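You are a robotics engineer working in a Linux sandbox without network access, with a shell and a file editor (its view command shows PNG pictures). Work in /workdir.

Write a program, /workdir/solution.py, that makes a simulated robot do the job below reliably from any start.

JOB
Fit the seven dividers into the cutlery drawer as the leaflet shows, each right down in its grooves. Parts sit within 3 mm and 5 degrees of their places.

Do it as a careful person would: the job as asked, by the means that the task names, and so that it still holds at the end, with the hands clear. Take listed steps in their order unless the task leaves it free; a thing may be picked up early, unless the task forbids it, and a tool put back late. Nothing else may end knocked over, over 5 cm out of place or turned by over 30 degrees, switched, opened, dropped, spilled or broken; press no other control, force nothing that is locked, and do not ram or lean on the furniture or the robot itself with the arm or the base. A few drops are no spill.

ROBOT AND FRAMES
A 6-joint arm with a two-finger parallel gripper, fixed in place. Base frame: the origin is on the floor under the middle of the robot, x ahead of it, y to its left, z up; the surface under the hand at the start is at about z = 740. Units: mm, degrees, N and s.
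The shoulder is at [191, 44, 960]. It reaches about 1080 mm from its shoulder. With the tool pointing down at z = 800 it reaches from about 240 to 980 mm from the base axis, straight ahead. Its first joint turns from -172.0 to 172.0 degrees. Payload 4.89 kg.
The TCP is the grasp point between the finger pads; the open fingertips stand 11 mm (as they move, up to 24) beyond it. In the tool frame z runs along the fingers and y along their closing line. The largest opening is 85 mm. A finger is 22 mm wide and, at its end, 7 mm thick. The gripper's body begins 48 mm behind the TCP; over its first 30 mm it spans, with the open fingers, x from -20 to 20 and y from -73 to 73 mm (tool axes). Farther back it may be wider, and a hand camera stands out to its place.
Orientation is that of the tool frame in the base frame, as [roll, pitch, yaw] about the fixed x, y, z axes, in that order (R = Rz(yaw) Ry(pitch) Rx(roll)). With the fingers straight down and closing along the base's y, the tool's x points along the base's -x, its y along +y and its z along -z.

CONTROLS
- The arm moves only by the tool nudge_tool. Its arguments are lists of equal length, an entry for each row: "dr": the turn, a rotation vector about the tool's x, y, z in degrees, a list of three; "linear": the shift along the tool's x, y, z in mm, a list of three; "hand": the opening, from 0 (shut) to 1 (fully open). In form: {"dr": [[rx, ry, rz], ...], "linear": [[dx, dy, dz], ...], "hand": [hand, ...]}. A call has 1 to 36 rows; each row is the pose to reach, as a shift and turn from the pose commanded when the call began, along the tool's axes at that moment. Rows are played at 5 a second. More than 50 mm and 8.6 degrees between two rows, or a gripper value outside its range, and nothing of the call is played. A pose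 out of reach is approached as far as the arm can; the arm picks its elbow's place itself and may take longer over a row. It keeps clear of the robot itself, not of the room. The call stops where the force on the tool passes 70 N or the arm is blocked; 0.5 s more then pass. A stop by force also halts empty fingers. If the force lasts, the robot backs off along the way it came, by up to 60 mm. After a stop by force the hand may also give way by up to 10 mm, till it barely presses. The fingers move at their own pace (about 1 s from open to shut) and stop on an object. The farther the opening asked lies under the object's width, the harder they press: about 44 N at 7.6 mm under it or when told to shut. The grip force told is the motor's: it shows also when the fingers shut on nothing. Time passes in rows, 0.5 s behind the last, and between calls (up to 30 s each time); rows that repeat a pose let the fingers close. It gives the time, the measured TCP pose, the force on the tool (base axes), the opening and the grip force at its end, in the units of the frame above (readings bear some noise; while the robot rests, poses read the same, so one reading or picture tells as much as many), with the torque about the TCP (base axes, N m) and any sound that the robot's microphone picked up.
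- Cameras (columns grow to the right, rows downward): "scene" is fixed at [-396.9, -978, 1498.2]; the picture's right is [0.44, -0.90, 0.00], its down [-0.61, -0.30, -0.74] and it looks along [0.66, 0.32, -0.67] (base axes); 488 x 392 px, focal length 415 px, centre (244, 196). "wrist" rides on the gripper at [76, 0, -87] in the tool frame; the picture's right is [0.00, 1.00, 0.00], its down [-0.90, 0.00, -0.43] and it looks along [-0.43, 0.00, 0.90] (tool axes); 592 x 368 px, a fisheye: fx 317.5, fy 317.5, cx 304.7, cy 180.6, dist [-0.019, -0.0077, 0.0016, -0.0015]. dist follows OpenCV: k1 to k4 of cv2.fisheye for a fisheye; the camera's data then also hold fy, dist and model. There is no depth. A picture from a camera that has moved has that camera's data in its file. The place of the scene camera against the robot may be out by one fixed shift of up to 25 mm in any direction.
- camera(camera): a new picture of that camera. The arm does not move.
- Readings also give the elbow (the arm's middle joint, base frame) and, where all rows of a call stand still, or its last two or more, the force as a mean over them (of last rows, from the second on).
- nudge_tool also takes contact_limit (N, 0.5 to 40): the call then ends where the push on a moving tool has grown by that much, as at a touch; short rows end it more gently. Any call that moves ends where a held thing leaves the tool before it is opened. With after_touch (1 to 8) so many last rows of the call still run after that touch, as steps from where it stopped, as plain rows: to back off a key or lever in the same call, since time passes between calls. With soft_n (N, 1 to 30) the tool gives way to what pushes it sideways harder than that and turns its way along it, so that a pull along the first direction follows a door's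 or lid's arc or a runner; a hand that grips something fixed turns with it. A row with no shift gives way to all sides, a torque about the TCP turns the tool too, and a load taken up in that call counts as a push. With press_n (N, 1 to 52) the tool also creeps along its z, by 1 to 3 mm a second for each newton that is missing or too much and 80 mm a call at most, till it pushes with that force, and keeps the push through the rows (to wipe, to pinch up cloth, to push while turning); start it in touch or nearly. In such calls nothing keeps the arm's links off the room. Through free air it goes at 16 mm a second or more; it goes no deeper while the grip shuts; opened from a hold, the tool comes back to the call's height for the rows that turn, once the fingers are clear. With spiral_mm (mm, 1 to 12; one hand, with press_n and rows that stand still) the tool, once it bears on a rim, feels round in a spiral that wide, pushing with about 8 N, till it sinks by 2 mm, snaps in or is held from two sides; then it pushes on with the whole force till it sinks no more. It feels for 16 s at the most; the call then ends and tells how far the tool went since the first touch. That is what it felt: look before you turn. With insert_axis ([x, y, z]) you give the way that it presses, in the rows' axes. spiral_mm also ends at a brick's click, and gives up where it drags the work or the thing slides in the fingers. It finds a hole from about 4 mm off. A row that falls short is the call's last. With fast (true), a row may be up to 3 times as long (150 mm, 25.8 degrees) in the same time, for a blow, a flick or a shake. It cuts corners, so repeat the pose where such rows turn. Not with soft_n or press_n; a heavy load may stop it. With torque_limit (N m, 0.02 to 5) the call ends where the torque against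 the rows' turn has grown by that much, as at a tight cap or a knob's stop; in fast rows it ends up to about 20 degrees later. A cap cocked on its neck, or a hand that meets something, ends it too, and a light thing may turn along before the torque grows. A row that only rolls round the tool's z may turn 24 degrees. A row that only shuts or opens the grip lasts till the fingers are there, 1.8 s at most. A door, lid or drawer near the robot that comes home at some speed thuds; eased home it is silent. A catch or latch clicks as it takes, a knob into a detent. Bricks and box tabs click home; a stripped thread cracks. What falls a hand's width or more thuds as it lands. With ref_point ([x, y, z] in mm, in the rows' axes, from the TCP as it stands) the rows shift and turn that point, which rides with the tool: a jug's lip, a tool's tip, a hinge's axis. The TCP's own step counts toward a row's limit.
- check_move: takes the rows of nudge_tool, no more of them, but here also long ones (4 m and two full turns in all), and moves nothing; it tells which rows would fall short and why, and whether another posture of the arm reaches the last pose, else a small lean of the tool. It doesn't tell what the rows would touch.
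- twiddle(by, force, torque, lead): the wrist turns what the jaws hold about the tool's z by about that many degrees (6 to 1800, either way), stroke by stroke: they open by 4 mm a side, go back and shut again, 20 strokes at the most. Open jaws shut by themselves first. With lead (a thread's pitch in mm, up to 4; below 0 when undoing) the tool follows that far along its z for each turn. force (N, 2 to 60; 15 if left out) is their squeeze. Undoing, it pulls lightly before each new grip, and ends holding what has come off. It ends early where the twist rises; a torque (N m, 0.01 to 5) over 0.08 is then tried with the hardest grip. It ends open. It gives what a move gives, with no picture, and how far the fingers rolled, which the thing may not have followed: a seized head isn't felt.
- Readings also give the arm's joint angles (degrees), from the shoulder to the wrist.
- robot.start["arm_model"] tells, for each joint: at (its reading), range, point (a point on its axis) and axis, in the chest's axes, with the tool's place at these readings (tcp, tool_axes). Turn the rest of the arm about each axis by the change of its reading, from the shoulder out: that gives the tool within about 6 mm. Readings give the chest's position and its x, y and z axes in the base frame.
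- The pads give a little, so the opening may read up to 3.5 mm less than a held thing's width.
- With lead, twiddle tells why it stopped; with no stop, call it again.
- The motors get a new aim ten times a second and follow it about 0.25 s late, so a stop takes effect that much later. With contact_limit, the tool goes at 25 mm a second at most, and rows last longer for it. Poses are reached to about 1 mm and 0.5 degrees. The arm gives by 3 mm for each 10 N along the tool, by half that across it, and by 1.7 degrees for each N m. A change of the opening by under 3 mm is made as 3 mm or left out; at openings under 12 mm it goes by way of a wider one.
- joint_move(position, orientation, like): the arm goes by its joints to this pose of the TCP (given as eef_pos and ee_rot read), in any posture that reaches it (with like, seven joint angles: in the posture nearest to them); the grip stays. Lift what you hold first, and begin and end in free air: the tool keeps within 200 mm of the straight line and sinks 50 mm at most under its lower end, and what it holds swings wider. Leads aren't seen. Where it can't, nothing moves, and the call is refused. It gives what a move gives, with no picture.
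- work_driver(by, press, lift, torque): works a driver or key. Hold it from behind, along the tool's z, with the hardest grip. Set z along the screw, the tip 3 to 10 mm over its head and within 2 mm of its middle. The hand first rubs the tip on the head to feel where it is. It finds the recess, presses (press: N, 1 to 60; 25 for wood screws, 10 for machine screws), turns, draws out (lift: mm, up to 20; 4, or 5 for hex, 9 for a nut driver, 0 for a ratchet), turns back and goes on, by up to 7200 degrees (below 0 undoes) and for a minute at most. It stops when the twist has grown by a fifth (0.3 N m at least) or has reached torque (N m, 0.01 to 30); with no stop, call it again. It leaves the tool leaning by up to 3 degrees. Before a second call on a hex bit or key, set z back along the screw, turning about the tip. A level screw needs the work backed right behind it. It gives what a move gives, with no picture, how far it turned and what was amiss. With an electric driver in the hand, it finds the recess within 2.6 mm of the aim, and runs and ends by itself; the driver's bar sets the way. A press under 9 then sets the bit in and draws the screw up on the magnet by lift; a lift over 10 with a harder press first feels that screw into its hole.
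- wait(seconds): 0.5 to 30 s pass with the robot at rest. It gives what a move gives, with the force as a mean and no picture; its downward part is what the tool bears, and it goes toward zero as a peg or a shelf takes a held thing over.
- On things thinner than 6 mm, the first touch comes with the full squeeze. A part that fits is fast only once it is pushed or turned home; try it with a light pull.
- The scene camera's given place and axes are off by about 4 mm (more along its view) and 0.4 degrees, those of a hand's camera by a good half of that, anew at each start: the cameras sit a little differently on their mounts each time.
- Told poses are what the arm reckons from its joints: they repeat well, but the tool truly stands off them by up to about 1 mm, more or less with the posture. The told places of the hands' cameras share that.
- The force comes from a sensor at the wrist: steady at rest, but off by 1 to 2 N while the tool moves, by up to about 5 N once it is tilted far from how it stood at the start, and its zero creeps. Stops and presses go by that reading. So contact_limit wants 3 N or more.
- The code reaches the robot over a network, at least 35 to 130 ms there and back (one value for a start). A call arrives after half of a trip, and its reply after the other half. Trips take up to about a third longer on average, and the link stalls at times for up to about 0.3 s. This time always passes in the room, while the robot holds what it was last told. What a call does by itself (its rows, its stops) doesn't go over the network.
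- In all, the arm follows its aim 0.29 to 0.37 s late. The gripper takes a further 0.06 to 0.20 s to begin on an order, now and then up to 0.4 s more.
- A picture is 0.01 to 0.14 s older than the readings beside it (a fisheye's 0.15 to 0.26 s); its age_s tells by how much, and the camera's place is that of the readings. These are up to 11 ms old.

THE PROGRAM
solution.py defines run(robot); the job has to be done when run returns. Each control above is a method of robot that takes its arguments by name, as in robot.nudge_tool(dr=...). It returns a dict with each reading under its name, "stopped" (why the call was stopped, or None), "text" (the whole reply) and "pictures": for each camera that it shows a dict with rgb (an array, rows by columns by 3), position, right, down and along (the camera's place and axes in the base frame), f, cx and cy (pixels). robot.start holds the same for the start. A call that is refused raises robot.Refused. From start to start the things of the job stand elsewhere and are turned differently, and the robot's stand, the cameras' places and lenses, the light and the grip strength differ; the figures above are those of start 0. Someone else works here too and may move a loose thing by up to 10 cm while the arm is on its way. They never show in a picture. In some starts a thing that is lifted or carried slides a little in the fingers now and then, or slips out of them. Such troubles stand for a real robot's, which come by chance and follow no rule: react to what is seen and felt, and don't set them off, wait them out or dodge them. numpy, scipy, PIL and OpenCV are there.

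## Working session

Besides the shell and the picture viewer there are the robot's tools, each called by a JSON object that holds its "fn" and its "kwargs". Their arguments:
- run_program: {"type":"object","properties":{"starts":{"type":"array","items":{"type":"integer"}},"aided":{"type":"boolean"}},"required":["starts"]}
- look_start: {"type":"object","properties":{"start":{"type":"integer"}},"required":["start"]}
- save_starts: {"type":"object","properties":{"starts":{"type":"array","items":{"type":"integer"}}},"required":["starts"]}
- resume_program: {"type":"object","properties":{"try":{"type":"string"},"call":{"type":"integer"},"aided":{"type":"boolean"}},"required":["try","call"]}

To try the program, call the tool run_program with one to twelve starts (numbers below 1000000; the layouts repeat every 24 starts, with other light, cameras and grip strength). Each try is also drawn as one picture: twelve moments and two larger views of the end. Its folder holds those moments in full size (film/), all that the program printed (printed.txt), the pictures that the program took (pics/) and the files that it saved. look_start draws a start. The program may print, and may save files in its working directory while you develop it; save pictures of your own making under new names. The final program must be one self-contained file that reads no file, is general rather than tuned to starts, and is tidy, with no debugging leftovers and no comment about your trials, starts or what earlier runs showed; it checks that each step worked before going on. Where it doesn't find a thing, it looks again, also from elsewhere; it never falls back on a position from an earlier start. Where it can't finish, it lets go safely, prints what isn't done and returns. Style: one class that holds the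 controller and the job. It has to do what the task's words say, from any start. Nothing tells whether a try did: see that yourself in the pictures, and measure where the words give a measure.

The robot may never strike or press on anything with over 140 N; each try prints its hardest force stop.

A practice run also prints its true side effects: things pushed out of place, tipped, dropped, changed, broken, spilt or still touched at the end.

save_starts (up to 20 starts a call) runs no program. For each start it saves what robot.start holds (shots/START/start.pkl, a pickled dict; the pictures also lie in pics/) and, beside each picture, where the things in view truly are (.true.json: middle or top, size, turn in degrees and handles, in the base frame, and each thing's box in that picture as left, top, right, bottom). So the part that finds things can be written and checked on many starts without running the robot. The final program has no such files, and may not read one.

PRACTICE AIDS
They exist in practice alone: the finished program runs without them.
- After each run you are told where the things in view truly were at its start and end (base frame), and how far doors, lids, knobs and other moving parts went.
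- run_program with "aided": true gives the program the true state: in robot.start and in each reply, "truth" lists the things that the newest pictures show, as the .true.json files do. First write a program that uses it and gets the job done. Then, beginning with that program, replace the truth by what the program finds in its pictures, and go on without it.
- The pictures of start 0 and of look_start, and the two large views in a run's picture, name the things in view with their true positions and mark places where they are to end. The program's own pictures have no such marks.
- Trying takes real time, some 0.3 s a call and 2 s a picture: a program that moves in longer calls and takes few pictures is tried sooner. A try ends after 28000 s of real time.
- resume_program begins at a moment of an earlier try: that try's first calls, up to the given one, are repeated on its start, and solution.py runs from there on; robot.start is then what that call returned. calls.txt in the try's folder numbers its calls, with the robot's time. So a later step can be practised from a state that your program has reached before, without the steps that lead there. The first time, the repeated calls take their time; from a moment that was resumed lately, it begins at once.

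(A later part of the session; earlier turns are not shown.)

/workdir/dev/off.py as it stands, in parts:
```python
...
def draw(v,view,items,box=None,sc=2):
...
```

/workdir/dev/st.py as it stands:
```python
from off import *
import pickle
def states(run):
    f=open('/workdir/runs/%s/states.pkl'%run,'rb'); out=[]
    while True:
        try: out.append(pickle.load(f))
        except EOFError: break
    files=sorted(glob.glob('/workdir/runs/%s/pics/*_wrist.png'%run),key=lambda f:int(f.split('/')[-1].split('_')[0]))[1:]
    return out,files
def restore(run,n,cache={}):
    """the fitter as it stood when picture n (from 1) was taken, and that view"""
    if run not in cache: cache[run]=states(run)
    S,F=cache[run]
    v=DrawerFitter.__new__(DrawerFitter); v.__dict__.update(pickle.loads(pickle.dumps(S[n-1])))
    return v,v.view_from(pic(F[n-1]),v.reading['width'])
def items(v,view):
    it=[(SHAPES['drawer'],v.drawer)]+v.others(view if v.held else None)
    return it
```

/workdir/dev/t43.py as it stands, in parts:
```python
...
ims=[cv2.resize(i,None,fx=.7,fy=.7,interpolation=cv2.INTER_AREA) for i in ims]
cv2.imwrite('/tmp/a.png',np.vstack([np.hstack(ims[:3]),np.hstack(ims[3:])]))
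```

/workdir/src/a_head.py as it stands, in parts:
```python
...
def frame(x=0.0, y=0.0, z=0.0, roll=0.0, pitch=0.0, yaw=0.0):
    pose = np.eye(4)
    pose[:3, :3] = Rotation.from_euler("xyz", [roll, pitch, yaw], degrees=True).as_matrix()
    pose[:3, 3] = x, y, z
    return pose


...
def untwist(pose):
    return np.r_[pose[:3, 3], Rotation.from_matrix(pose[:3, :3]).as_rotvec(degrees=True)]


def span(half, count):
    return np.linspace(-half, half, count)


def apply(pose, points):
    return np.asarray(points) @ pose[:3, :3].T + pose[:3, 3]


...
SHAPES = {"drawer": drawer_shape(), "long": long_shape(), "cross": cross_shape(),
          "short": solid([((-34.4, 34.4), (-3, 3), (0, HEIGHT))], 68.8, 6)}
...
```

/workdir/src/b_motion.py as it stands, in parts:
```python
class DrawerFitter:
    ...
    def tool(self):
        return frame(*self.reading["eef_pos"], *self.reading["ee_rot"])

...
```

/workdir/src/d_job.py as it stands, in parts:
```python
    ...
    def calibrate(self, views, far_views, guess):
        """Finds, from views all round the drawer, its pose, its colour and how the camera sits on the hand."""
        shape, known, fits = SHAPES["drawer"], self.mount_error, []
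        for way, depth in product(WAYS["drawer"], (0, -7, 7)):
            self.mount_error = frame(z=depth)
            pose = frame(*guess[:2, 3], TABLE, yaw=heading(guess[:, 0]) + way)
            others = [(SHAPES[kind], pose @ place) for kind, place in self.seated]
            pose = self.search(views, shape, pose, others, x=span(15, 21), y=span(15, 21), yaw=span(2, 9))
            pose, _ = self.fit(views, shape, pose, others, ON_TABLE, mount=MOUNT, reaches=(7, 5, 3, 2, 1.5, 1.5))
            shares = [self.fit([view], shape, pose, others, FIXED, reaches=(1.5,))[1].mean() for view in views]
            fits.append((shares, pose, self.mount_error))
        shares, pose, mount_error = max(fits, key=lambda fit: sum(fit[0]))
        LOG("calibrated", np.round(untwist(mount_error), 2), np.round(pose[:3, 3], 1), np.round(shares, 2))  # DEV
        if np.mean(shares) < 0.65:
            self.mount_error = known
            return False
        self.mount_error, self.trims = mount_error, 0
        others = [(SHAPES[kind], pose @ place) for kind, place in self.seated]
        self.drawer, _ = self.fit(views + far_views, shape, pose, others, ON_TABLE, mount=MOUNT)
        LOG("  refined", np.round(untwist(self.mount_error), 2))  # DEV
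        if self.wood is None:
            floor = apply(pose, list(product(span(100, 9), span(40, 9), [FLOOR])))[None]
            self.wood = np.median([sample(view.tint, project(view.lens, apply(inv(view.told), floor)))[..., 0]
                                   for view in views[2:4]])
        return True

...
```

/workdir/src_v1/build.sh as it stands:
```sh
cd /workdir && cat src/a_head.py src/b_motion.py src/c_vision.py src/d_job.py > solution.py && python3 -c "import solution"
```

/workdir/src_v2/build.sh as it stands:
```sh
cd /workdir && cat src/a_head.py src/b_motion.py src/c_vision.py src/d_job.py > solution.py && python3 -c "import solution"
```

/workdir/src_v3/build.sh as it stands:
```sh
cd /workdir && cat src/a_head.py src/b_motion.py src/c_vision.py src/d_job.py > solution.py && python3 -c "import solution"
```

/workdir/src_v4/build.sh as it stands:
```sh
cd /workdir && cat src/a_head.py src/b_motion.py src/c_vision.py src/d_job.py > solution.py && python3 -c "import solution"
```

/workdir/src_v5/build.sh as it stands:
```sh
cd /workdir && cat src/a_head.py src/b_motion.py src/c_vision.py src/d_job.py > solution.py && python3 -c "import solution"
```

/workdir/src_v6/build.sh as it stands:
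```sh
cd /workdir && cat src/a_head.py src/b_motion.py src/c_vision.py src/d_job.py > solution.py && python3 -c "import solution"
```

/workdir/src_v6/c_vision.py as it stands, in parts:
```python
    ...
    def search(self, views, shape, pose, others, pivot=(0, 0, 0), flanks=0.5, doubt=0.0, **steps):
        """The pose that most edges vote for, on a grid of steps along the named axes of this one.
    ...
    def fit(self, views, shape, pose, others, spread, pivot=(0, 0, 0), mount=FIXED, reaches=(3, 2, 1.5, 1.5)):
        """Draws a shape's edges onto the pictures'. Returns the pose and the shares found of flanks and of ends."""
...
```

View /workdir/runs/035_start169/film.png

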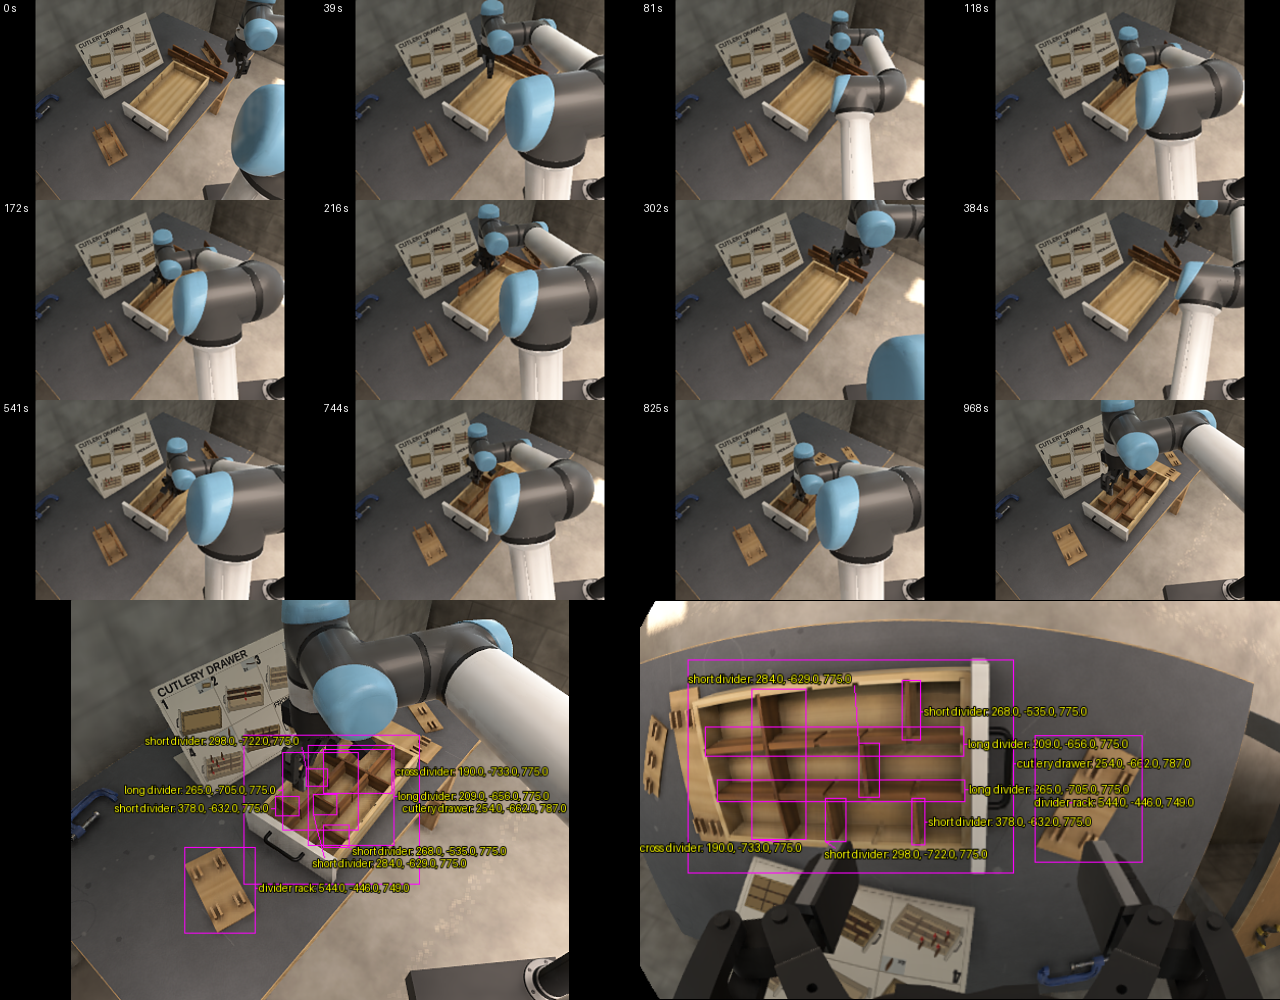

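```bash
cd /workdir && grep -v '  off' runs/035_start169/log.txt | awk '/^calibrated/{p=1} p' | grep -v 'candidate\|measure' | sed -n '1,88p' | cut -c1-150
```

```text
calibrated [ 1.4   1.97 -3.06 -0.23 -0.09 -0.03] [ 237.6 -681.5  740. ] [0.87 0.93 0.89 0.9  0.91 0.91]
  refined [ 1.24  1.55 -3.22 -0.31 -0.07  0.03]
===== long [ 0.   36.67] 55.9
  pic 14
  pick long [-0.4  0.2  0.   0.  -0.   0.1] grip 10.0 [898. -89. 789. 180.   0. 135.]
  pic 15
  turn 0.0 0.65
  held 0.62 0.81 [ 0.14 -0.22 -0.13 -0.   -0.07 -0.  ] 10.0
  pic 16
  turn -0.13 0.59
  held 0.57 0.94 [ 0.03 -0.13 -5.23  0.   -0.91 -0.  ] 10.0
  pic 17
  turn 0.1 0.71
  held 0.72 0.97 [-0.04  0.23  0.05 -0.   -0.11  0.  ] 10.0
  drawer moved [-0.32  0.75  0.09 -0.   -0.    0.04]
  pic 18
  turn 0.09 0.69
  held 0.65 0.97 [-0.    0.04  0.06  0.   -0.09  0.  ] 10.0
  drawer moved [ 0.12  0.02 -0.04  0.   -0.   -0.02]
     49 0 F [ 0.1 -0.  -0.2] T [ 0.05  0.03 -0.01] at [-0.3 -0.3 48.7]
     47 0 F [-0.1  0.1  0.2] T [0.06 0.01 0.02] at [-0.4 -0.5 47.4]
     45 0 F [-1.6  0.1  3.7] T [ 0.03 -0.14 -0.02] at [-0.7 -0.1 46.4]
     45 1.0 F [ 1.3 -0.2  0.6] T [ 0.    0.15 -0.04] at [-1.3 -0.1 44.9]
     43 0 F [1.2 0.2 1.1] T [-0.    0.16 -0.01] at [-0.6 -0.7 43.5]
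     41 0 F [1.7 0.5 1. ] T [-0.02  0.22 -0.  ] at [-0.4 -0.6 41.7]
     38 0 F [1.3 0.  1.2] T [ 0.04  0.17 -0.  ] at [-0.3 -0.5 39. ]
     38 1.0 F [-0.  -0.7  0.5] T [0.03 0.09 0.02] at [-0.1 -0.2 37.9]
     32 0 F [1.8 0.1 1.3] T [0.02 0.27 0.02] at [ 0.1 -0.5 32.4]
     26 0 F [1.3 0.2 1.4] T [-0.04  0.22  0.01] at [ 0.7 -0.5 26.5]
     23 0 F [-1.  -2.   2.6] T [-0.05  0.27  0.05] at [ 0.7 -0.7 24.1]
     23 1.0 F [ 0.3 -0.3  1. ] T [0.01 0.12 0.04] at [ 0.7 -0.6 23.6]
     20 0 F [-0.9 -1.1  7.3] T [0.   0.16 0.03] at [ 0.6 -0.3 23.5]
     20 1.0 F [-1.  -1.1  7.5] T [0.01 0.16 0.01] at [ 0.6 -0.4 23.4]
     20 1.8 F [1.6 2.1 3.3] T [ 0.05  0.15 -0.  ] at [ 0.7 -0.9 21.4]
     20 2.6 F [ 0.4 -0.8  3.9] T [ 0.08  0.11 -0.  ] at [ 0.8 -0.4 21.3]
     14 0 F [-2.2 -2.6 15.7] T [ 0.04  0.08 -0.  ] at [ 0.9 -0.4 21.2]
     14 1.0 F [ 0.2 -0.6 15.3] T [ 0.08 -0.01 -0.02] at [ 1.  -0.3 21.1]
     14 1.8 F [ 0.2 -0.8 15.2] T [ 0.07  0.02 -0.01] at [ 1.  -0.3 21. ]
     14 2.6 F [-0.1  1.2 13.1] T [ 0.09  0.   -0.02] at [ 0.9 -0.4 20.8]
INSERT FAILED
  pic 19
  turn 0.1 0.68
  held 0.7 0.67 [ 0.96 -0.    0.76  0.    6.77  0.  ] 10.0
  drawer moved [ 0.25 -0.12  0.04 -0.   -0.   -0.01]
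  pic 20
  turn 0.15 0.68
  held 0.68 0.8 [ 0.09 -0.    0.12 -0.    0.45  0.  ] 10.0
  drawer moved [-0.4   0.04 -0.04 -0.   -0.    0.01]
     49 0 F [ 0.2 -0.  -0.2] T [-0.03  0.09  0.02] at [ 0.   2.  49.2]
     47 0 F [-0.3 -0.  -0. ] T [-0.02  0.06  0.01] at [ 0.1  1.9 47.2]
     45 0 F [-1.3 -0.8  4.3] T [-0.03  0.03  0.01] at [ 0.  2. 47.]
     45 1.0 F [-2.5 -0.2  0.7] T [0.04 0.02 0.01] at [-1.1  1.6 44.8]
     43 0 F [ 0.  -0.2  0.9] T [ 0.03  0.27 -0.  ] at [-1.   1.7 43.6]
     41 0 F [0.6 0.1 1.3] T [-0.03  0.31  0.01] at [-1.   1.7 41.5]
     41 1.0 F [ 0.  -0.   0.3] T [-0.01  0.15  0.02] at [-1.2  2.3 41.1]
     38 0 F [0.  0.  0.8] T [-0.03  0.2  -0.01] at [-1.1  1.8 38. ]
     32 0 F [0.6 0.  1.3] T [-0.01  0.33 -0.02] at [-1.5  1.6 32.9]
     26 0 F [-1.9  0.   2.5] T [0.06 0.24 0.01] at [-1.6  2.  27. ]
     23 0 F [-0.5 -0.2  2.8] T [ 0.03  0.33 -0.01] at [-2.2  1.6 23.7]
     23 1.0 F [-1.4  0.5 -0.1] T [-0.05  0.32  0.03] at [-2.1  1.5 22.5]
     20 0 F [-0.9 -0.7  4.8] T [-0.05  0.25 -0.  ] at [-2.2  1.5 22.1]
     20 1.0 F [0.9 0.6 4.2] T [ 0.01  0.12 -0.04] at [-2.2  1.8 22.1]
     20 1.8 F [-0.9 -1.2  5.1] T [0.04 0.08 0.03] at [-1.9  2.  21.9]
     20 2.6 F [0.3 1.6 5. ] T [0.13 0.15 0.02] at [-2.3  2.  21.7]
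     14 0 F [-2.1 -3.  15.5] T [-0.04  0.2   0.07] at [-2.4  2.1 21.7]
     14 1.0 F [-1.6  0.6 14.7] T [-0.    0.08  0.03] at [-2.1  2.  21.6]
     14 1.8 F [-0.6 -1.4 14.9] T [-0.05 -0.02  0.03] at [-2.1  2.1 21.4]
     14 2.6 F [ 1.7 -0.2 14.8] T [-0.05 -0.02  0.06] at [-1.9  1.7 20.8]
INSERT FAILED
  pic 21
  turn -0.05 0.72
  held 0.71 0.76 [ 0.88  0.08  0.72 -0.    6.3  -0.  ] 10.0
  drawer moved [ 0.46 -0.19  0.15 -0.   -0.   -0.14]
  pic 22
  turn -0.13 0.68
  held 0.72 0.66 [-0.12 -0.1   0.13  0.    0.15 -0.  ] 10.0
  drawer moved [-0.18  0.17 -0.13 -0.   -0.    0.09]
     49 0 F [-0.   0.1  0. ] T [-0.06  0.11 -0.  ] at [ 0.1 -1.7 48.9]
     47 0 F [-1.  -0.5  1.2] T [-0.06  0.03 -0.1 ] at [-0.1 -1.7 46.9]
     45 0 F [-1.7 -0.1  2.3] T [-0.08 -0.07 -0.07] at [-0.  -1.9 45.7]
     45 1.0 F [-0.1 -0.1 -0.2] T [-0.01  0.11 -0.02] at [-1.4 -1.4 45.1]
     43 0 F [0.4 0.  0.8] T [-0.02  0.34 -0.02] at [-1.8 -1.6 43.5]
     41 0 F [ 0.2 -0.1  1.1] T [-0.05  0.29 -0.01] at [-1.6 -1.5 41.5]
     38 0 F [ 0.3 -0.1  1.2] T [-0.04  0.32 -0.01] at [-1.6 -1.5 38.3]
     32 0 F [ 0.4 -0.1  1.1] T [-0.03  0.35 -0.  ] at [-1.7 -1.4 32.6]
     26 0 F [0.4 0.1 1.2] T [-0.03  0.37 -0.  ] at [-1.3 -1.5 26.3]
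     23 0 F [ 0.4 -0.2  1.1] T [-0.    0.32  0.01] at [-1.2 -1.6 23.4]
     20 0 F [0.2 0.1 3.2] T [-0.04  0.24 -0.  ] at [-1.2 -1.7 21.2]
```

```bash
cd /workdir/dev; cat > t48.py <<'E'
from st import *
run=sys.argv[1]; ims=[]
S,F=states(run)
for n in map(int,sys.argv[2].split(',')):
    v,w=restore(run,n)
    if S[n]['held'] is not None: v.held.pose=S[n]['held'].pose; v.mount_error=S[n]['mount_error']; v.drawer=S[n]['drawer']
    shape=SHAPES[v.held.kind]; pivot=apply(inv(v.held.pose),[0,0,17]); p0=w.tool@v.held.pose
    o='%d grip %s: '%(n,np.round(inv(v.held.pose)[:3,3],1))
    for x in (-6,-4,-2,0,2,4,6):
        p=v.search([w],shape,p0@frame(x),[],pivot,y=span(.5,3),z=span(8,33),pitch=span(2,17))
        p,sh=v.fit([w],shape,p,[],(.01,.5,1,.02,1,.02),pivot,reaches=(1.5,1.5,1))
        d=untwist(inv(frame(*pivot))@inv(p0)@p@frame(*pivot))
        o+=' [x%+d z%.1f p%.1f %.2f %.2f]'%(x,d[2],d[4],*sh)
    print(o)
    ims.append(draw(v,w,[(shape,p0),(SHAPES['drawer'],v.drawer)],box=(220,0,400,368),sc=3))
cv2.imwrite('/tmp/a.png',np.hstack(ims[-2:]))
E
python3 t48.py 035_start169 15,16,17,45,46,18,48
```

```text
15 grip [ 9.9  0.2 43.2]:  [x-6 z-2.0 p-1.0 0.63 0.48] [x-4 z4.1 p1.7 0.58 0.59] [x-2 z2.2 p1.1 0.63 0.74] [x+0 z-0.1 p-0.1 0.65 0.81] [x+2 z-2.3 p-1.3 0.64 0.74] [x+4 z-4.5 p-2.4 0.76 0.77] [x+6 z-5.6 p-2.2 0.71 0.58]
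16 grip [10.2  0.  48.4]:  [x-6 z3.6 p-0.9 0.50 0.48] [x-4 z5.2 p2.1 0.65 0.52] [x-2 z2.5 p1.3 0.58 0.59] [x+0 z0.0 p0.1 0.49 0.94] [x+2 z-2.4 p-1.2 0.59 0.68] [x+4 z-4.9 p-2.5 0.60 0.71] [x+6 z-3.8 p0.7 0.49 0.36]
17 grip [10.3 -0.2 48.4]:  [x-6 z3.3 p-1.3 0.61 0.59] [x-4 z5.4 p2.3 0.52 0.58] [x-2 z2.5 p1.4 0.63 0.70] [x+0 z0.2 p-0.2 0.68 0.97] [x+2 z-2.5 p-1.6 0.58 0.61] [x+4 z-4.2 p-2.0 0.55 0.52] [x+6 z-4.0 p0.5 0.45 0.27]
45 grip [10.5 -0.1 42.2]:  [x-6 z-1.7 p-0.8 0.66 0.56] [x-4 z4.8 p2.2 0.48 0.80] [x-2 z2.0 p0.8 0.70 0.67] [x+0 z-0.1 p-0.3 0.72 0.87] [x+2 z-2.2 p-1.3 0.76 0.61] [x+4 z-4.3 p-2.3 0.71 0.74] [x+6 z-5.7 p-2.5 0.73 0.65]
46 grip [10.5  0.  42.3]:  [x-6 z-1.6 p-0.5 0.59 0.56] [x-4 z4.4 p1.9 0.62 0.68] [x-2 z2.1 p1.1 0.64 0.67] [x+0 z0.0 p-0.1 0.64 0.84] [x+2 z-4.8 p1.9 0.71 0.55] [x+4 z-4.2 p-2.1 0.49 0.71] [x+6 z-3.5 p0.8 0.54 0.39]
18 grip [10.3 -0.3 48.3]:  [x-6 z3.4 p-1.0 0.66 0.63] [x-4 z5.2 p2.3 0.45 0.65] [x-2 z2.5 p1.5 0.60 0.74] [x+0 z0.1 p-0.1 0.65 0.97] [x+2 z-2.6 p-1.4 0.57 0.68] [x+4 z-4.3 p-1.9 0.61 0.52] [x+6 z-3.8 p0.9 0.47 0.30]
48 grip [10.6  0.  42.3]:  [x-6 z3.6 p-0.4 0.62 0.56] [x-4 z4.1 p1.7 0.50 0.69] [x-2 z-0.3 p-2.0 0.63 0.48] [x+0 z-0.1 p-0.1 0.69 0.94] [x+2 z-1.8 p-0.7 0.62 0.58] [x+4 z-4.0 p-1.8 0.49 0.58] [x+6 z-6.3 p-3.0 0.48 0.61]
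```

View /tmp/a.png

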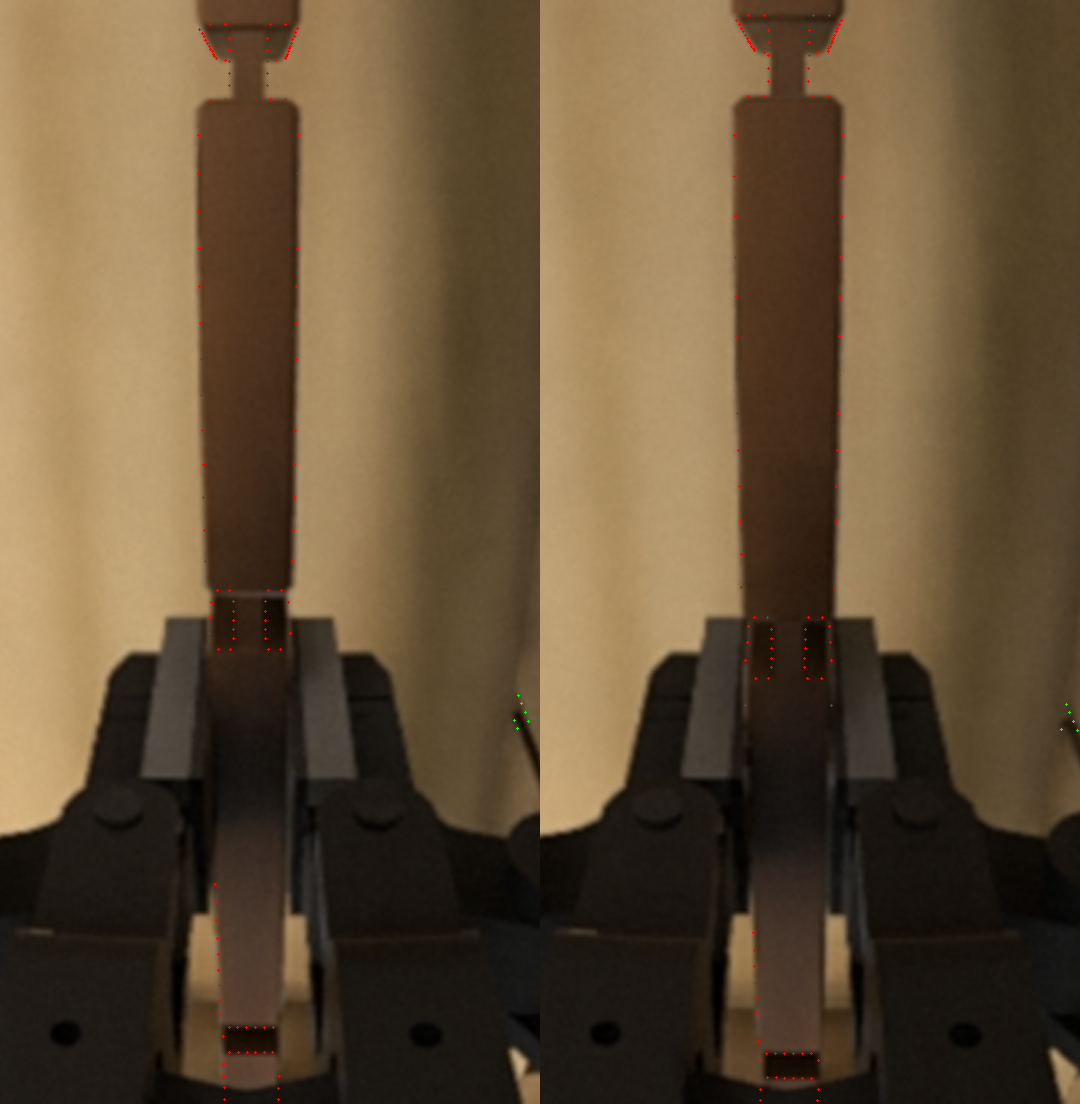

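```bash
cd /workdir/dev; cat > t49.py <<'E'
from st import *
run='035_start169'; S,F=states(run); ref=S[48]['drawer']; ims=[]
for n in (13,17,18,19,20,21,22,47,48):
    s=S[n]; r=S[n-1]['reading']; tool=frame(*r['eef_pos'],*r['ee_rot'])
    h=s['held'].pose if s['held'] is not None else None
    print(n,'drawer',untwist(inv(ref)@s['drawer']),'part',None if h is None else untwist(inv(ref)@tool@h),'mount',untwist(s['mount_error']))
for n in (18,48):
    v,w=restore(run,n); v.held.pose=S[n]['held'].pose; v.mount_error=S[n]['mount_error']; v.drawer=S[n]['drawer']
    ims.append(draw(v,w,[(SHAPES['long'],w.tool@v.held.pose),(SHAPES['drawer'],v.drawer)],sc=2))
cv2.imwrite('/tmp/a.png',cv2.resize(np.vstack(ims),None,fx=.8,fy=.8,interpolation=cv2.INTER_AREA))
E
python3 t49.py; cd ..; grep -v '  off' runs/035_start169/log.txt | grep -A22 '  pic 48$' | cut -c1-150
```

```text
13 drawer [-0.08 -0.83  0.09 -0.   -0.   -0.24] part None mount [ 1.24  1.55 -3.22 -0.31 -0.07  0.03]
17 drawer [-0.39 -0.08  0.18 -0.   -0.   -0.2 ] part [ -0.37  36.07 137.08   0.    -0.08   0.1 ] mount [ 1.69  1.55 -3.22 -0.31 -0.13 -0.02]
18 drawer [-0.26 -0.07  0.13 -0.   -0.   -0.22] part [-0.04 37.15 68.43  0.   -0.17  0.1 ] mount [ 1.71  1.55 -3.22 -0.31 -0.14  0.  ]
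19 drawer [-0.01 -0.19  0.17 -0.   -0.   -0.23] part [ -2.19  36.37 138.55  -0.08   6.5   -0.41] mount [ 1.73  1.55 -3.22 -0.31 -0.15  0.01]
20 drawer [-0.41 -0.15  0.14 -0.   -0.   -0.21] part [ 0.11 36.73 68.79 -0.1   0.45 -0.41] mount [ 1.77  1.55 -3.22 -0.31 -0.16  0.03]
21 drawer [ 0.05 -0.34  0.28 -0.   -0.   -0.36] part [ -4.84  36.21 141.53   0.11  13.24  -0.09] mount [ 1.76  1.55 -3.22 -0.31 -0.16  0.03]
22 drawer [-0.12 -0.16  0.16 -0.   -0.   -0.27] part None mount [ 1.73  1.55 -3.22 -0.31 -0.15  0.02]
47 drawer [ 0.2  -0.65 -0.03  0.    0.   -0.23] part [  0.54  35.41 142.32   0.2   -0.17   0.1 ] mount [ 1.32  1.29 -3.23 -0.34 -0.05 -0.14]
48 drawer [-0.  0.  0. -0.  0.  0.] part None mount [ 1.3   1.29 -3.23 -0.34 -0.04 -0.15]
  pic 48
  turn -0.08 0.65
  held 0.62 0.84 [-0.03 -0.04  0.23 -0.    0.31 -0.  ] 10.0
  measure drawer [0.93]
  drawer moved [-0.21  0.65  0.03 -0.   -0.    0.23]
     49 0 F [-0.  -0.1  0.4] T [ 0.02  0.06 -0.  ] at [-0.3 -0.2 49.2]
     47 0 F [ 0.3 -0.3  1.1] T [ 0.01 -0.09 -0.05] at [ 0.  -0.3 47. ]
     45 0 F [-0.1 -1.6  1.6] T [-0.02 -0.01 -0.03] at [ 0.1 -0.8 44.9]
     45 1.0 F [ 0.5 -2.5  0.6] T [-0.09 -0.01 -0.07] at [ 0.1 -1.  44.6]
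     43 0 F [-0.2 -0.3 -0.2] T [-0.03  0.01 -0.05] at [ 0.  -1.2 43. ]
     41 0 F [-0.2 -0.1  0. ] T [-0.01 -0.01 -0.03] at [ 0.1 -1.3 40.7]
     38 0 F [-0.4 -0.3 -0.1] T [ 0.04  0.02 -0.02] at [ 0.2 -1.2 37.9]
     32 0 F [-0.  -0.3  0. ] T [ 0.03  0.06 -0.03] at [ 0.  -1.3 32.4]
     26 0 F [-0.1 -0.2  0.4] T [ 0.04  0.02 -0.02] at [ 0.  -1.3 26.1]
     23 0 F [ 0.  -0.3 -0. ] T [ 0.05  0.05 -0.03] at [ 0.4 -1.4 23. ]
     20 0 F [-0.  -0.2  0.1] T [ 0.04  0.08 -0.02] at [ 0.2 -1.2 19.9]
     14 0 F [-0.3  0.   0.5] T [ 0.    0.03 -0.02] at [ 0.2 -1.3 14. ]
  seated 0.1 [-0.5  1.4  7. ] [-1.   0.7  0. ]
  pic 49
  pic 50
  check [0.83 0.74] [-0.   0.3 -0.8 -0.   0.4  0.8]
===== long [  0.   -36.67] 482.3
  pic 51Traceback (most recent call last):
  File "/workdir/dev/t49.py", line 8, in <module>
    v,w=restore(run,n); v.held.pose=S[n]['held'].pose; v.mount_error=S[n]['mount_error']; v.drawer=S[n]['drawer']
                                    ^^^^^^^^^^^^^^^^^
AttributeError: 'NoneType' object has no attribute 'pose'
```

View /tmp/a.png

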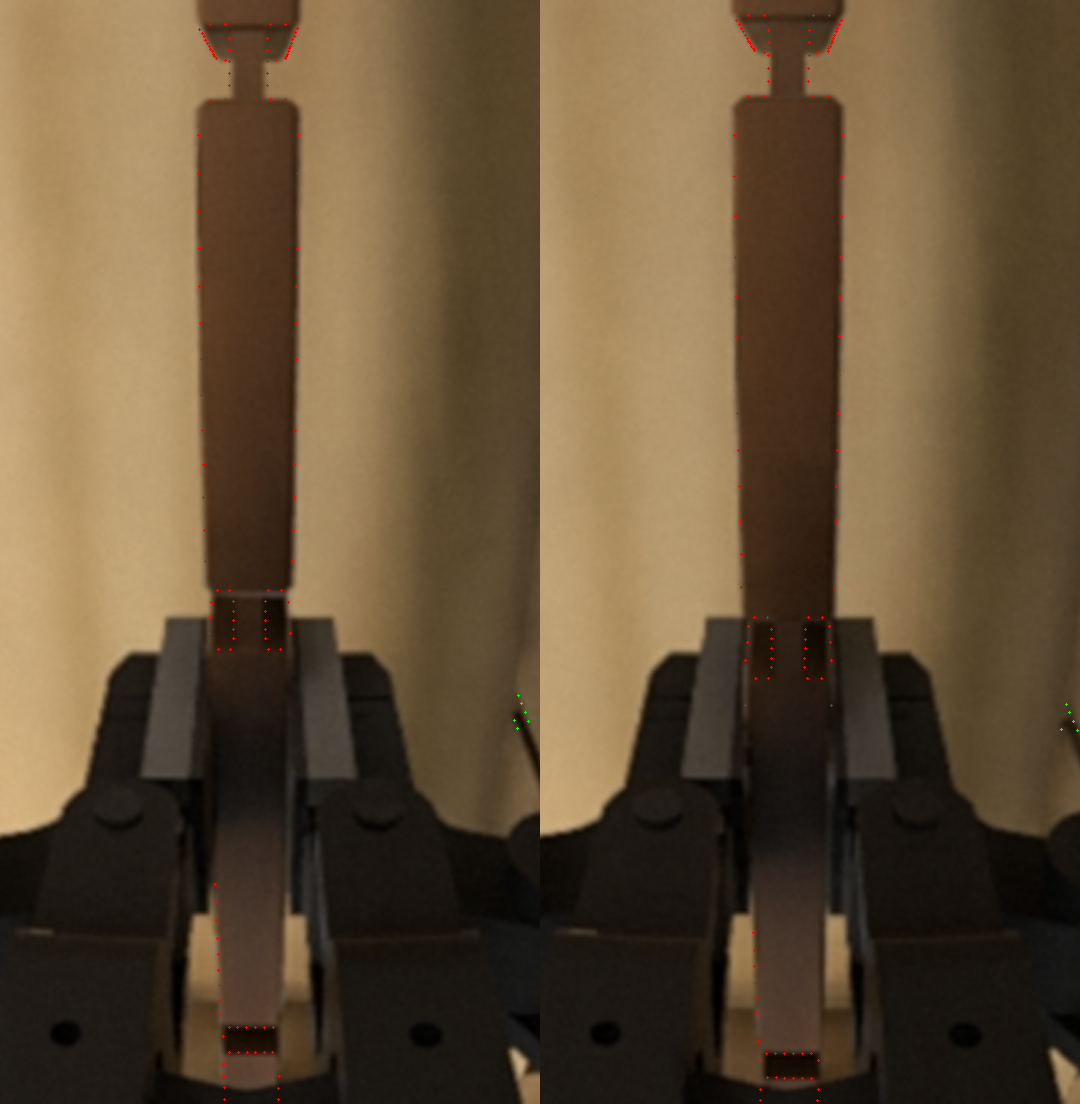

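```bash
cd /workdir && python3 - <<'E'
import glob,re,numpy as np
rows=[]
for f in sorted(glob.glob('runs/025_start*/log.txt')+glob.glob('runs/03[345]_start*/log.txt')):
    kind=None; cur=[]
    for l in open(f):
        w=l.split()
        if l.startswith('====='): kind=w[1]
        if l.startswith('     '):
            V=[np.array([float(x) for x in v.split()]) for v in re.findall(r'\[([^\]]*)\]',l)]
            cur.append((int(w[0]),float(w[1]),V[0],V[1]))
        elif cur and (l.startswith('  seated') or l.startswith('INSERT')):
            ax=1 if kind=='long' else 0
            t0=cur[0][3][ax]
            last={}
            for r,rad,F,T in cur: last[r]=(F[2],T[ax]-t0)
            rows.append((f[5:17],kind,l.startswith('  seated'),last)); cur=[]
for kind in ('long','cross','short'):
    ok=[r for r in rows if r[1]==kind and r[2]]
    for rise in (45,43,41,38,32,26):
        a=np.abs([r[3][rise][1] for r in ok if rise in r[3]])
        print(kind,len(a),rise,'|dT| pct50/90/97/max',np.round(np.percentile(a,[50,90,97,100]),2), end=' ; ')
    print()
for r in rows:
    if not r[2]: print(r[0],r[1],' '.join('%d:%.1f/%.2f'%(k,*v) for k,v in r[3].items() if 25<k<47))
E
```

```text
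long 75 45 |dT| pct50/90/97/max [0.05 0.18 0.26 0.35] ; long 75 43 |dT| pct50/90/97/max [0.05 0.13 0.18 0.23] ; long 75 41 |dT| pct50/90/97/max [0.04 0.09 0.15 0.21] ; long 75 38 |dT| pct50/90/97/max [0.04 0.1  0.14 0.16] ; long 75 32 |dT| pct50/90/97/max [0.03 0.09 0.14 0.15] ; long 75 26 |dT| pct50/90/97/max [0.04 0.09 0.12 0.12] ; 
cross 37 45 |dT| pct50/90/97/max [0.05 0.11 0.15 0.18] ; cross 37 43 |dT| pct50/90/97/max [0.05 0.1  0.14 0.24] ; cross 37 41 |dT| pct50/90/97/max [0.03 0.1  0.12 0.18] ; cross 37 38 |dT| pct50/90/97/max [0.03 0.11 0.12 0.15] ; cross 37 32 |dT| pct50/90/97/max [0.03 0.08 0.09 0.17] ; cross 37 26 |dT| pct50/90/97/max [0.06 0.08 0.11 0.14] ; 
short 147 45 |dT| pct50/90/97/max [0.04 0.1  0.13 0.18] ; short 147 43 |dT| pct50/90/97/max [0.04 0.08 0.14 0.19] ; short 147 41 |dT| pct50/90/97/max [0.04 0.1  0.12 0.23] ; short 147 38 |dT| pct50/90/97/max [0.04 0.08 0.1  0.24] ; short 147 32 |dT| pct50/90/97/max [0.03 0.09 0.12 0.15] ; short 147 26 |dT| pct50/90/97/max [0.03 0.09 0.11 0.18] ; 
025_start139 long 45:0.7/0.11 43:0.8/0.18 41:-0.1/0.11 38:0.7/0.20 32:1.0/0.17 26:1.8/0.25
025_start139 long 45:0.9/0.10 43:0.5/0.11 41:0.6/0.12 38:0.9/0.18 32:1.9/0.37 26:1.5/0.29
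025_start139 long 45:0.9/0.01 43:1.0/0.13 41:0.3/-0.02 38:1.1/0.09 32:2.5/0.40 26:0.9/0.14
025_start145 short 45:-0.4/-0.12 43:-0.2/-0.11 41:0.1/-0.07 38:0.3/-0.03
025_start147 long 45:0.1/-0.01 43:-0.1/0.00 41:-0.1/0.04
033_start155 long 45:0.8/-0.23 43:1.2/-0.16 41:0.8/-0.04 38:-0.0/-0.09 32:0.8/-0.17 26:1.6/-0.22
033_start155 long 45:0.4/0.10 43:1.2/-0.02 41:0.8/-0.04 38:0.2/-0.01 32:1.8/-0.15 26:1.1/-0.05
033_start155 long 45:-0.0/0.04 43:0.2/0.11 41:0.9/-0.01 38:0.6/-0.09 32:0.5/0.00 26:1.4/-0.16
035_start169 long 45:0.6/0.12 43:1.1/0.13 41:1.0/0.19 38:0.5/0.06 32:1.3/0.24 26:1.4/0.19
035_start169 long 45:0.7/-0.07 43:0.9/0.18 41:0.3/0.06 38:0.8/0.11 32:1.3/0.24 26:2.5/0.15
035_start169 long 45:-0.2/0.00 43:0.8/0.23 41:1.1/0.18 38:1.2/0.21 32:1.1/0.24 26:1.2/0.26
```

```bash
cd /workdir && cp -r src src_v7 && cat > src/final.sh <<'E'
cd /workdir && sh src/build.sh && python3 - <<'P'
lines = [l for l in open("solution.py").read().split("\n") if not l.endswith("# DEV")]
open("solution.py", "w").write("\n".join(lines).rstrip() + "\n")
P
E
sh src/final.sh
python3 -c "import solution"; wc -l solution.py; awk 'length>120' solution.py; grep -n -i 'LOG(\|DUMP\|open(\|truth\|DEV\|pickle\|start [0-9]\|trial\|sleep' solution.py; python3 -m pyflakes solution.py 2>&1 | head -3
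python3 - <<'E'
import ast,re
s=open('/workdir/solution.py').read(); t=ast.parse(s)
names=[n.name for n in ast.walk(t) if isinstance(n,(ast.FunctionDef,ast.ClassDef))]+[x.id for n in t.body if isinstance(n,ast.Assign) for tt in n.targets for x in ast.walk(tt) if isinstance(x,ast.Name)]
print('used once only:',[n for n in set(names) if len(re.findall(r'\b%s\b'%n,s))<2])
for f in ast.walk(t):
    if isinstance(f,ast.FunctionDef):
        st={n.id for n in ast.walk(f) if isinstance(n,ast.Name) and isinstance(n.ctx,ast.Store)}|{a.arg for a in f.args.args}
        ld={n.id for n in ast.walk(f) if isinstance(n,ast.Name) and isinstance(n.ctx,ast.Load)}
        if st-ld-{'_'}: print(f.name,'unused',st-ld-{'_'})
E
grep -n '#' solution.py | cut -c1-150; sed -n '/def survey/,/def inspect/p' solution.py; tail -45 solution.py
```

```text
1075 solution.py
414:        logs = np.log(cv2.GaussianBlur(image, (0, 0), 0.7) + 3)
python3.13: No module named pyflakes
used once only: ['__init__']
16:# The drawer's frame lies on the table under the middle of its inside, with x away from the handle.
17:# A divider's frame lies in the middle of its lower edge, with x along it.
24:# The leaflet's steps: kind, x, y and turn in the drawer's frame.
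28:# The ways round that look different, and where along each divider the fingers have room, the best first.
38:# How far a fit may expect each of a pose's six axes to be off.
175:    # Edges are rounded, so they show a little inside the box.
354:    # Moving
404:    # Seeing
575:    # Finding things
618:            # A single one at a new place has fallen or been moved and may stand awry; it is left for a closer look.
732:    # Handling a divider
765:            # A strip beside the divider may outvote it in the wider search, so the better fit decides.
781:        # The pads square the divider up between them; along them it stays where it stood.
835:        # The arm stops in steps of a millimetre; this takes the nearest one.
902:    # Standing up a fallen divider
985:        # Something unseen may block the best way, so each try takes another.
999:        # The divider's middle, with z out of its upper face and y towards its top edge.
1030:    # The job
    def survey(self):
        """Looks over the bench, each time from other places, for the drawer and the loose dividers."""
        scene = self.robot.start["pictures"]["scene"]
        middle = np.array(scene["position"])
        middle += np.array(scene["along"]) * (TABLE - middle[2]) / scene["along"][2]
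        widen, shift = 1 + 0.15 * (self.surveys % 5), (0, 50, -50)[self.surveys % 3]
        self.surveys += 1
        self.hand = OPEN
        views = []
        for radius, turn in ((500, 40), (500, 15), (500, -10), (600, -30), (790, -33), (790, -15), (700, 30)):
            bearing = heading(middle - ARM_BASE) + turn * widen
            self.travel(within_reach(unpolar(radius + shift, bearing, SURVEY_HEIGHT, 180, 0, bearing + 180)))
            views.append(self.look())
        if self.wood is None:
            self.cast = np.median([view.tint[::8, ::8] for view in views], axis=(0, 1, 2))
        known, self.loose = self.loose, []
        drawers = self.candidates(views, self.plan(views, "drawer", middle, 5, (RIM,)), "drawer", 1, [])
        if not drawers:
            return False
        close = [self.look_at(apply(drawers[0], [0, 0, RIM]), *view) for view in
                 ((300, 140, 15), (250, 70, 0), (240, 0, 20), (330, 0, 0), (250, -70, 20), (300, -140, 0))]
        if not self.calibrate(close, views, drawers[0]):
            return False
        again, self.views = bool(self.views), views + close
        plan = self.plan(self.views, "divider", middle, 3, (24, 36, 48))
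        for kind in ("long", "cross", "short"):
            taken = [(SHAPES["drawer"], self.drawer)] + [(SHAPES[k], pose) for k, pose in self.loose]
            found = self.candidates(views, plan, kind, self.missing(kind), taken)
            unmoved = [pose for pose in found if any(norm((pose - old)[:2, 3]) < 8 for _, old in known)]
            # A single one at a new place has fallen or been moved and may stand awry; it is left for a closer look.
            if again and len(found) == len(unmoved) + 1:
                found = unmoved
            self.loose += [(kind, pose) for pose in sorted(found, key=lambda pose: polar(pose)[0])]
        return True

    def missing(self, kind):
        """How many dividers of a kind are neither seated nor known to stand ready."""
        return sum(step[0] == kind for step in STEPS) - sum(part[0] == kind for part in self.seated + self.loose)

    def locate(self, kind, point):
        """The pose, in any attitude, of a divider near a point, if one is seen there."""
        self.hand = OPEN
        views = [self.look_at(point, 300, *view) for view in
                 ((150, 0), (90, -20), (35, -15), (0, 15), (-35, -15), (-90, -20))]
        drawer, share = self.measure(views, "drawer", self.drawer, self.others(), 15, 3)
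        if share < 0.55:
            return None
        self.drawer = drawer
        shape, pivot, fits = SHAPES[kind], np.array([0, 0, HEIGHT / 2]), []
        others = self.standing() + [(SHAPES["drawer"], self.drawer)]
        middle, score = self.stray(views, kind, point, 60, 3)
        swing = span(300 / shape.length, 3)
        pose = self.search(views, shape, middle @ frame(*-pivot), others, pivot, flanks=1,
                           y=span(6, 9), z=span(6, 9), roll=span(16, 9), pitch=swing, yaw=swing)
        pose, _ = self.fit(views, shape, pose, others, FALLEN, pivot)
        for roll, yaw in product((0, 180), repeat=2):
            way = pose @ frame(*pivot, roll=roll, yaw=yaw) @ frame(*-pivot)
            way = self.search(views, shape, way, others, flanks=0, x=span(15, 41))
            fits.append(self.fit(views, shape, way, others, FALLEN, pivot, reaches=(2, 1.5, 1.5)))
        pose, shares = max(fits, key=lambda fit: fit[1].sum() + 0.04 * fit[0][2, 2])
        return pose if score > 0.2 and shares[0] > 0.5 else None

    def calibrate(self, views, far_views, guess):
        """Finds, from views all round the drawer, its pose, its colour and how the camera sits on the hand."""
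        shape, known, fits = SHAPES["drawer"], self.mount_error, []
        for way, depth in product(WAYS["drawer"], (0, -7, 7)):
            self.mount_error = frame(z=depth)
            pose = frame(*guess[:2, 3], TABLE, yaw=heading(guess[:, 0]) + way)
            others = [(SHAPES[kind], pose @ place) for kind, place in self.seated]
            pose = self.search(views, shape, pose, others, x=span(15, 21), y=span(15, 21), yaw=span(2, 9))
            pose, _ = self.fit(views, shape, pose, others, ON_TABLE, mount=MOUNT, reaches=(7, 5, 3, 2, 1.5, 1.5))
            shares = [self.fit([view], shape, pose, others, FIXED, reaches=(1.5,))[1].mean() for view in views]
            fits.append((shares, pose, self.mount_error))
        shares, pose, mount_error = max(fits, key=lambda fit: sum(fit[0]))
        if np.mean(shares) < 0.65:
            self.mount_error = known
            return False
        self.mount_error, self.trims = mount_error, 0
        others = [(SHAPES[kind], pose @ place) for kind, place in self.seated]
        self.drawer, _ = self.fit(views + far_views, shape, pose, others, ON_TABLE, mount=MOUNT)
        if self.wood is None:
            floor = apply(pose, list(product(span(100, 9), span(40, 9), [FLOOR])))[None]
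            self.wood = np.median([sample(view.tint, project(view.lens, apply(inv(view.told), floor)))[..., 0]
                                   for view in views[2:4]])
        return True

    def check_drawer(self, view):
        """Measures the drawer anew. Returns whether it is still where it was."""
        pose, share = self.measure([view], "drawer", self.drawer, self.others(view), 6, 1.5)
        change = untwist(inv(self.drawer) @ pose)
        if share < 0.6 or norm(change[:2]) > 4 or abs(change[5]) > 1:
            return False
        self.drawer = pose
        return True

    def check_held(self, spread, view, **steps):
        """Measures how the divider lies in the fingers, which may be off by these steps. Returns if it was seen."""
        shape, pivot = SHAPES[self.held.kind], apply(inv(self.held.pose), [0, 0, 17])
        pose = self.search([view], shape, view.tool @ self.held.pose, [], pivot, doubt=0.03, **steps)
        if self.held.kind != "short":
            self.trim_turn(view, pose, pivot)
        pose, (flanks, ends) = self.fit([view], shape, pose, [], spread, pivot, reaches=(1.5, 1.5))
        if flanks < 0.35 or ends < 0.25:
            return False
        self.held.pose = inv(view.tool) @ pose
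        return True

    def follow_held(self, view, touched=False):
        """A divider may slide down and droop in the fingers; one that has touched something may have swung."""
        swing = 12 if touched else SHAPES[self.held.kind].length / 60
        return self.holds() and self.check_held(IN_HAND, view, x=span(1.5, 7) if touched else span(0.6, 3),
                                                y=span(0.8, 5), z=np.arange(-26, 13, 0.5),
                                                pitch=span(swing, 2 * int(2 * swing) + 3))

    def trim_mount(self, change):
        """Moves the camera's place on the hand by a change given in the tool's frame."""
        self.mount_error = inv(self.told_mount) @ change @ self.told_mount @ self.mount_error

    def trim_lean(self):
        """The pads centre the divider between them, so any offset that the camera sees comes of its own lean."""
        offset, far = apply(self.held.pose, [0, 0, HEIGHT])[1], 250
        self.trim_mount(twist(np.array([0, 0, 0, -np.degrees(offset / far), 0, 0]), (0, 0, far)))
        self.held.pose = frame(y=-offset) @ self.held.pose

    def trim_turn(self, view, pose, pivot):
        """The pads square the divider up, so the mean of the turns that the camera sees is the camera's own."""
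        seen, (flanks, _) = self.fit([view], SHAPES[self.held.kind], pose, [], ASKEW, pivot, reaches=(2, 1.5, 1.5))
        turn, held = angles(inv(pose) @ seen)[2], inv(view.tool) @ pose
        if flanks > 0.5 and abs(turn) < 0.8:
            self.trims += 1
            self.trim_mount(held @ twist(np.array([0, 0, 0, 0, 0, -turn / (self.trims + 1)]), pivot) @ inv(held))

    def inspect(self, views, kind, place):

    def fetch(self, kind, place):
        """Takes the next divider of that kind in hand, and takes it anew if it slips as it is lifted."""
        _, pose = self.loose.pop([part[0] for part in self.loose].index(kind))
        for _ in range(3):
            pose, grip = self.approach(kind, pose, place)
            if pose is None:
                break
            if self.take(kind, pose, grip):
                return True
            self.put_back()
        return False

    def fit_divider(self, kind, place):
        """Fetches a divider and seats it. Wherever a step fails, it looks round and begins anew."""
        for _ in range(ATTEMPTS):
            if not self.missing(kind) or self.recover(kind):
                if self.fetch(kind, place) and self.insert(place):
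                    self.let_go()
                    if self.settle(kind, place):
                        return True
                else:
                    self.put_back()
            if self.survey() and self.settle(kind, place):
                return True
        return False

    def run(self):
        if any(self.survey() for _ in range(4)):
            for kind, place in STEPS:
                if not self.fit_divider(kind, place):
                    break
                self.seated.append((kind, place))
            self.seated = [step for step in self.seated if self.settle(*step)]
        else:
            print("The drawer was not found.")
        self.hand = OPEN
        self.travel(within_reach(at_height(self.aim, SURVEY_HEIGHT)))
        for number, (kind, place) in enumerate(STEPS, 1):
            if not any(place is done for _, done in self.seated):
                print(f"Not done: divider {number}, a {kind} one, is not seen right down in its grooves.")


def run(robot):
    DrawerFitter(robot).run()
```

```bash
cd /workdir && cp solution.py final_candidate.py && sh src/build.sh && cat dev/dropper.py >> solution.py
```

```text
(no output)
```

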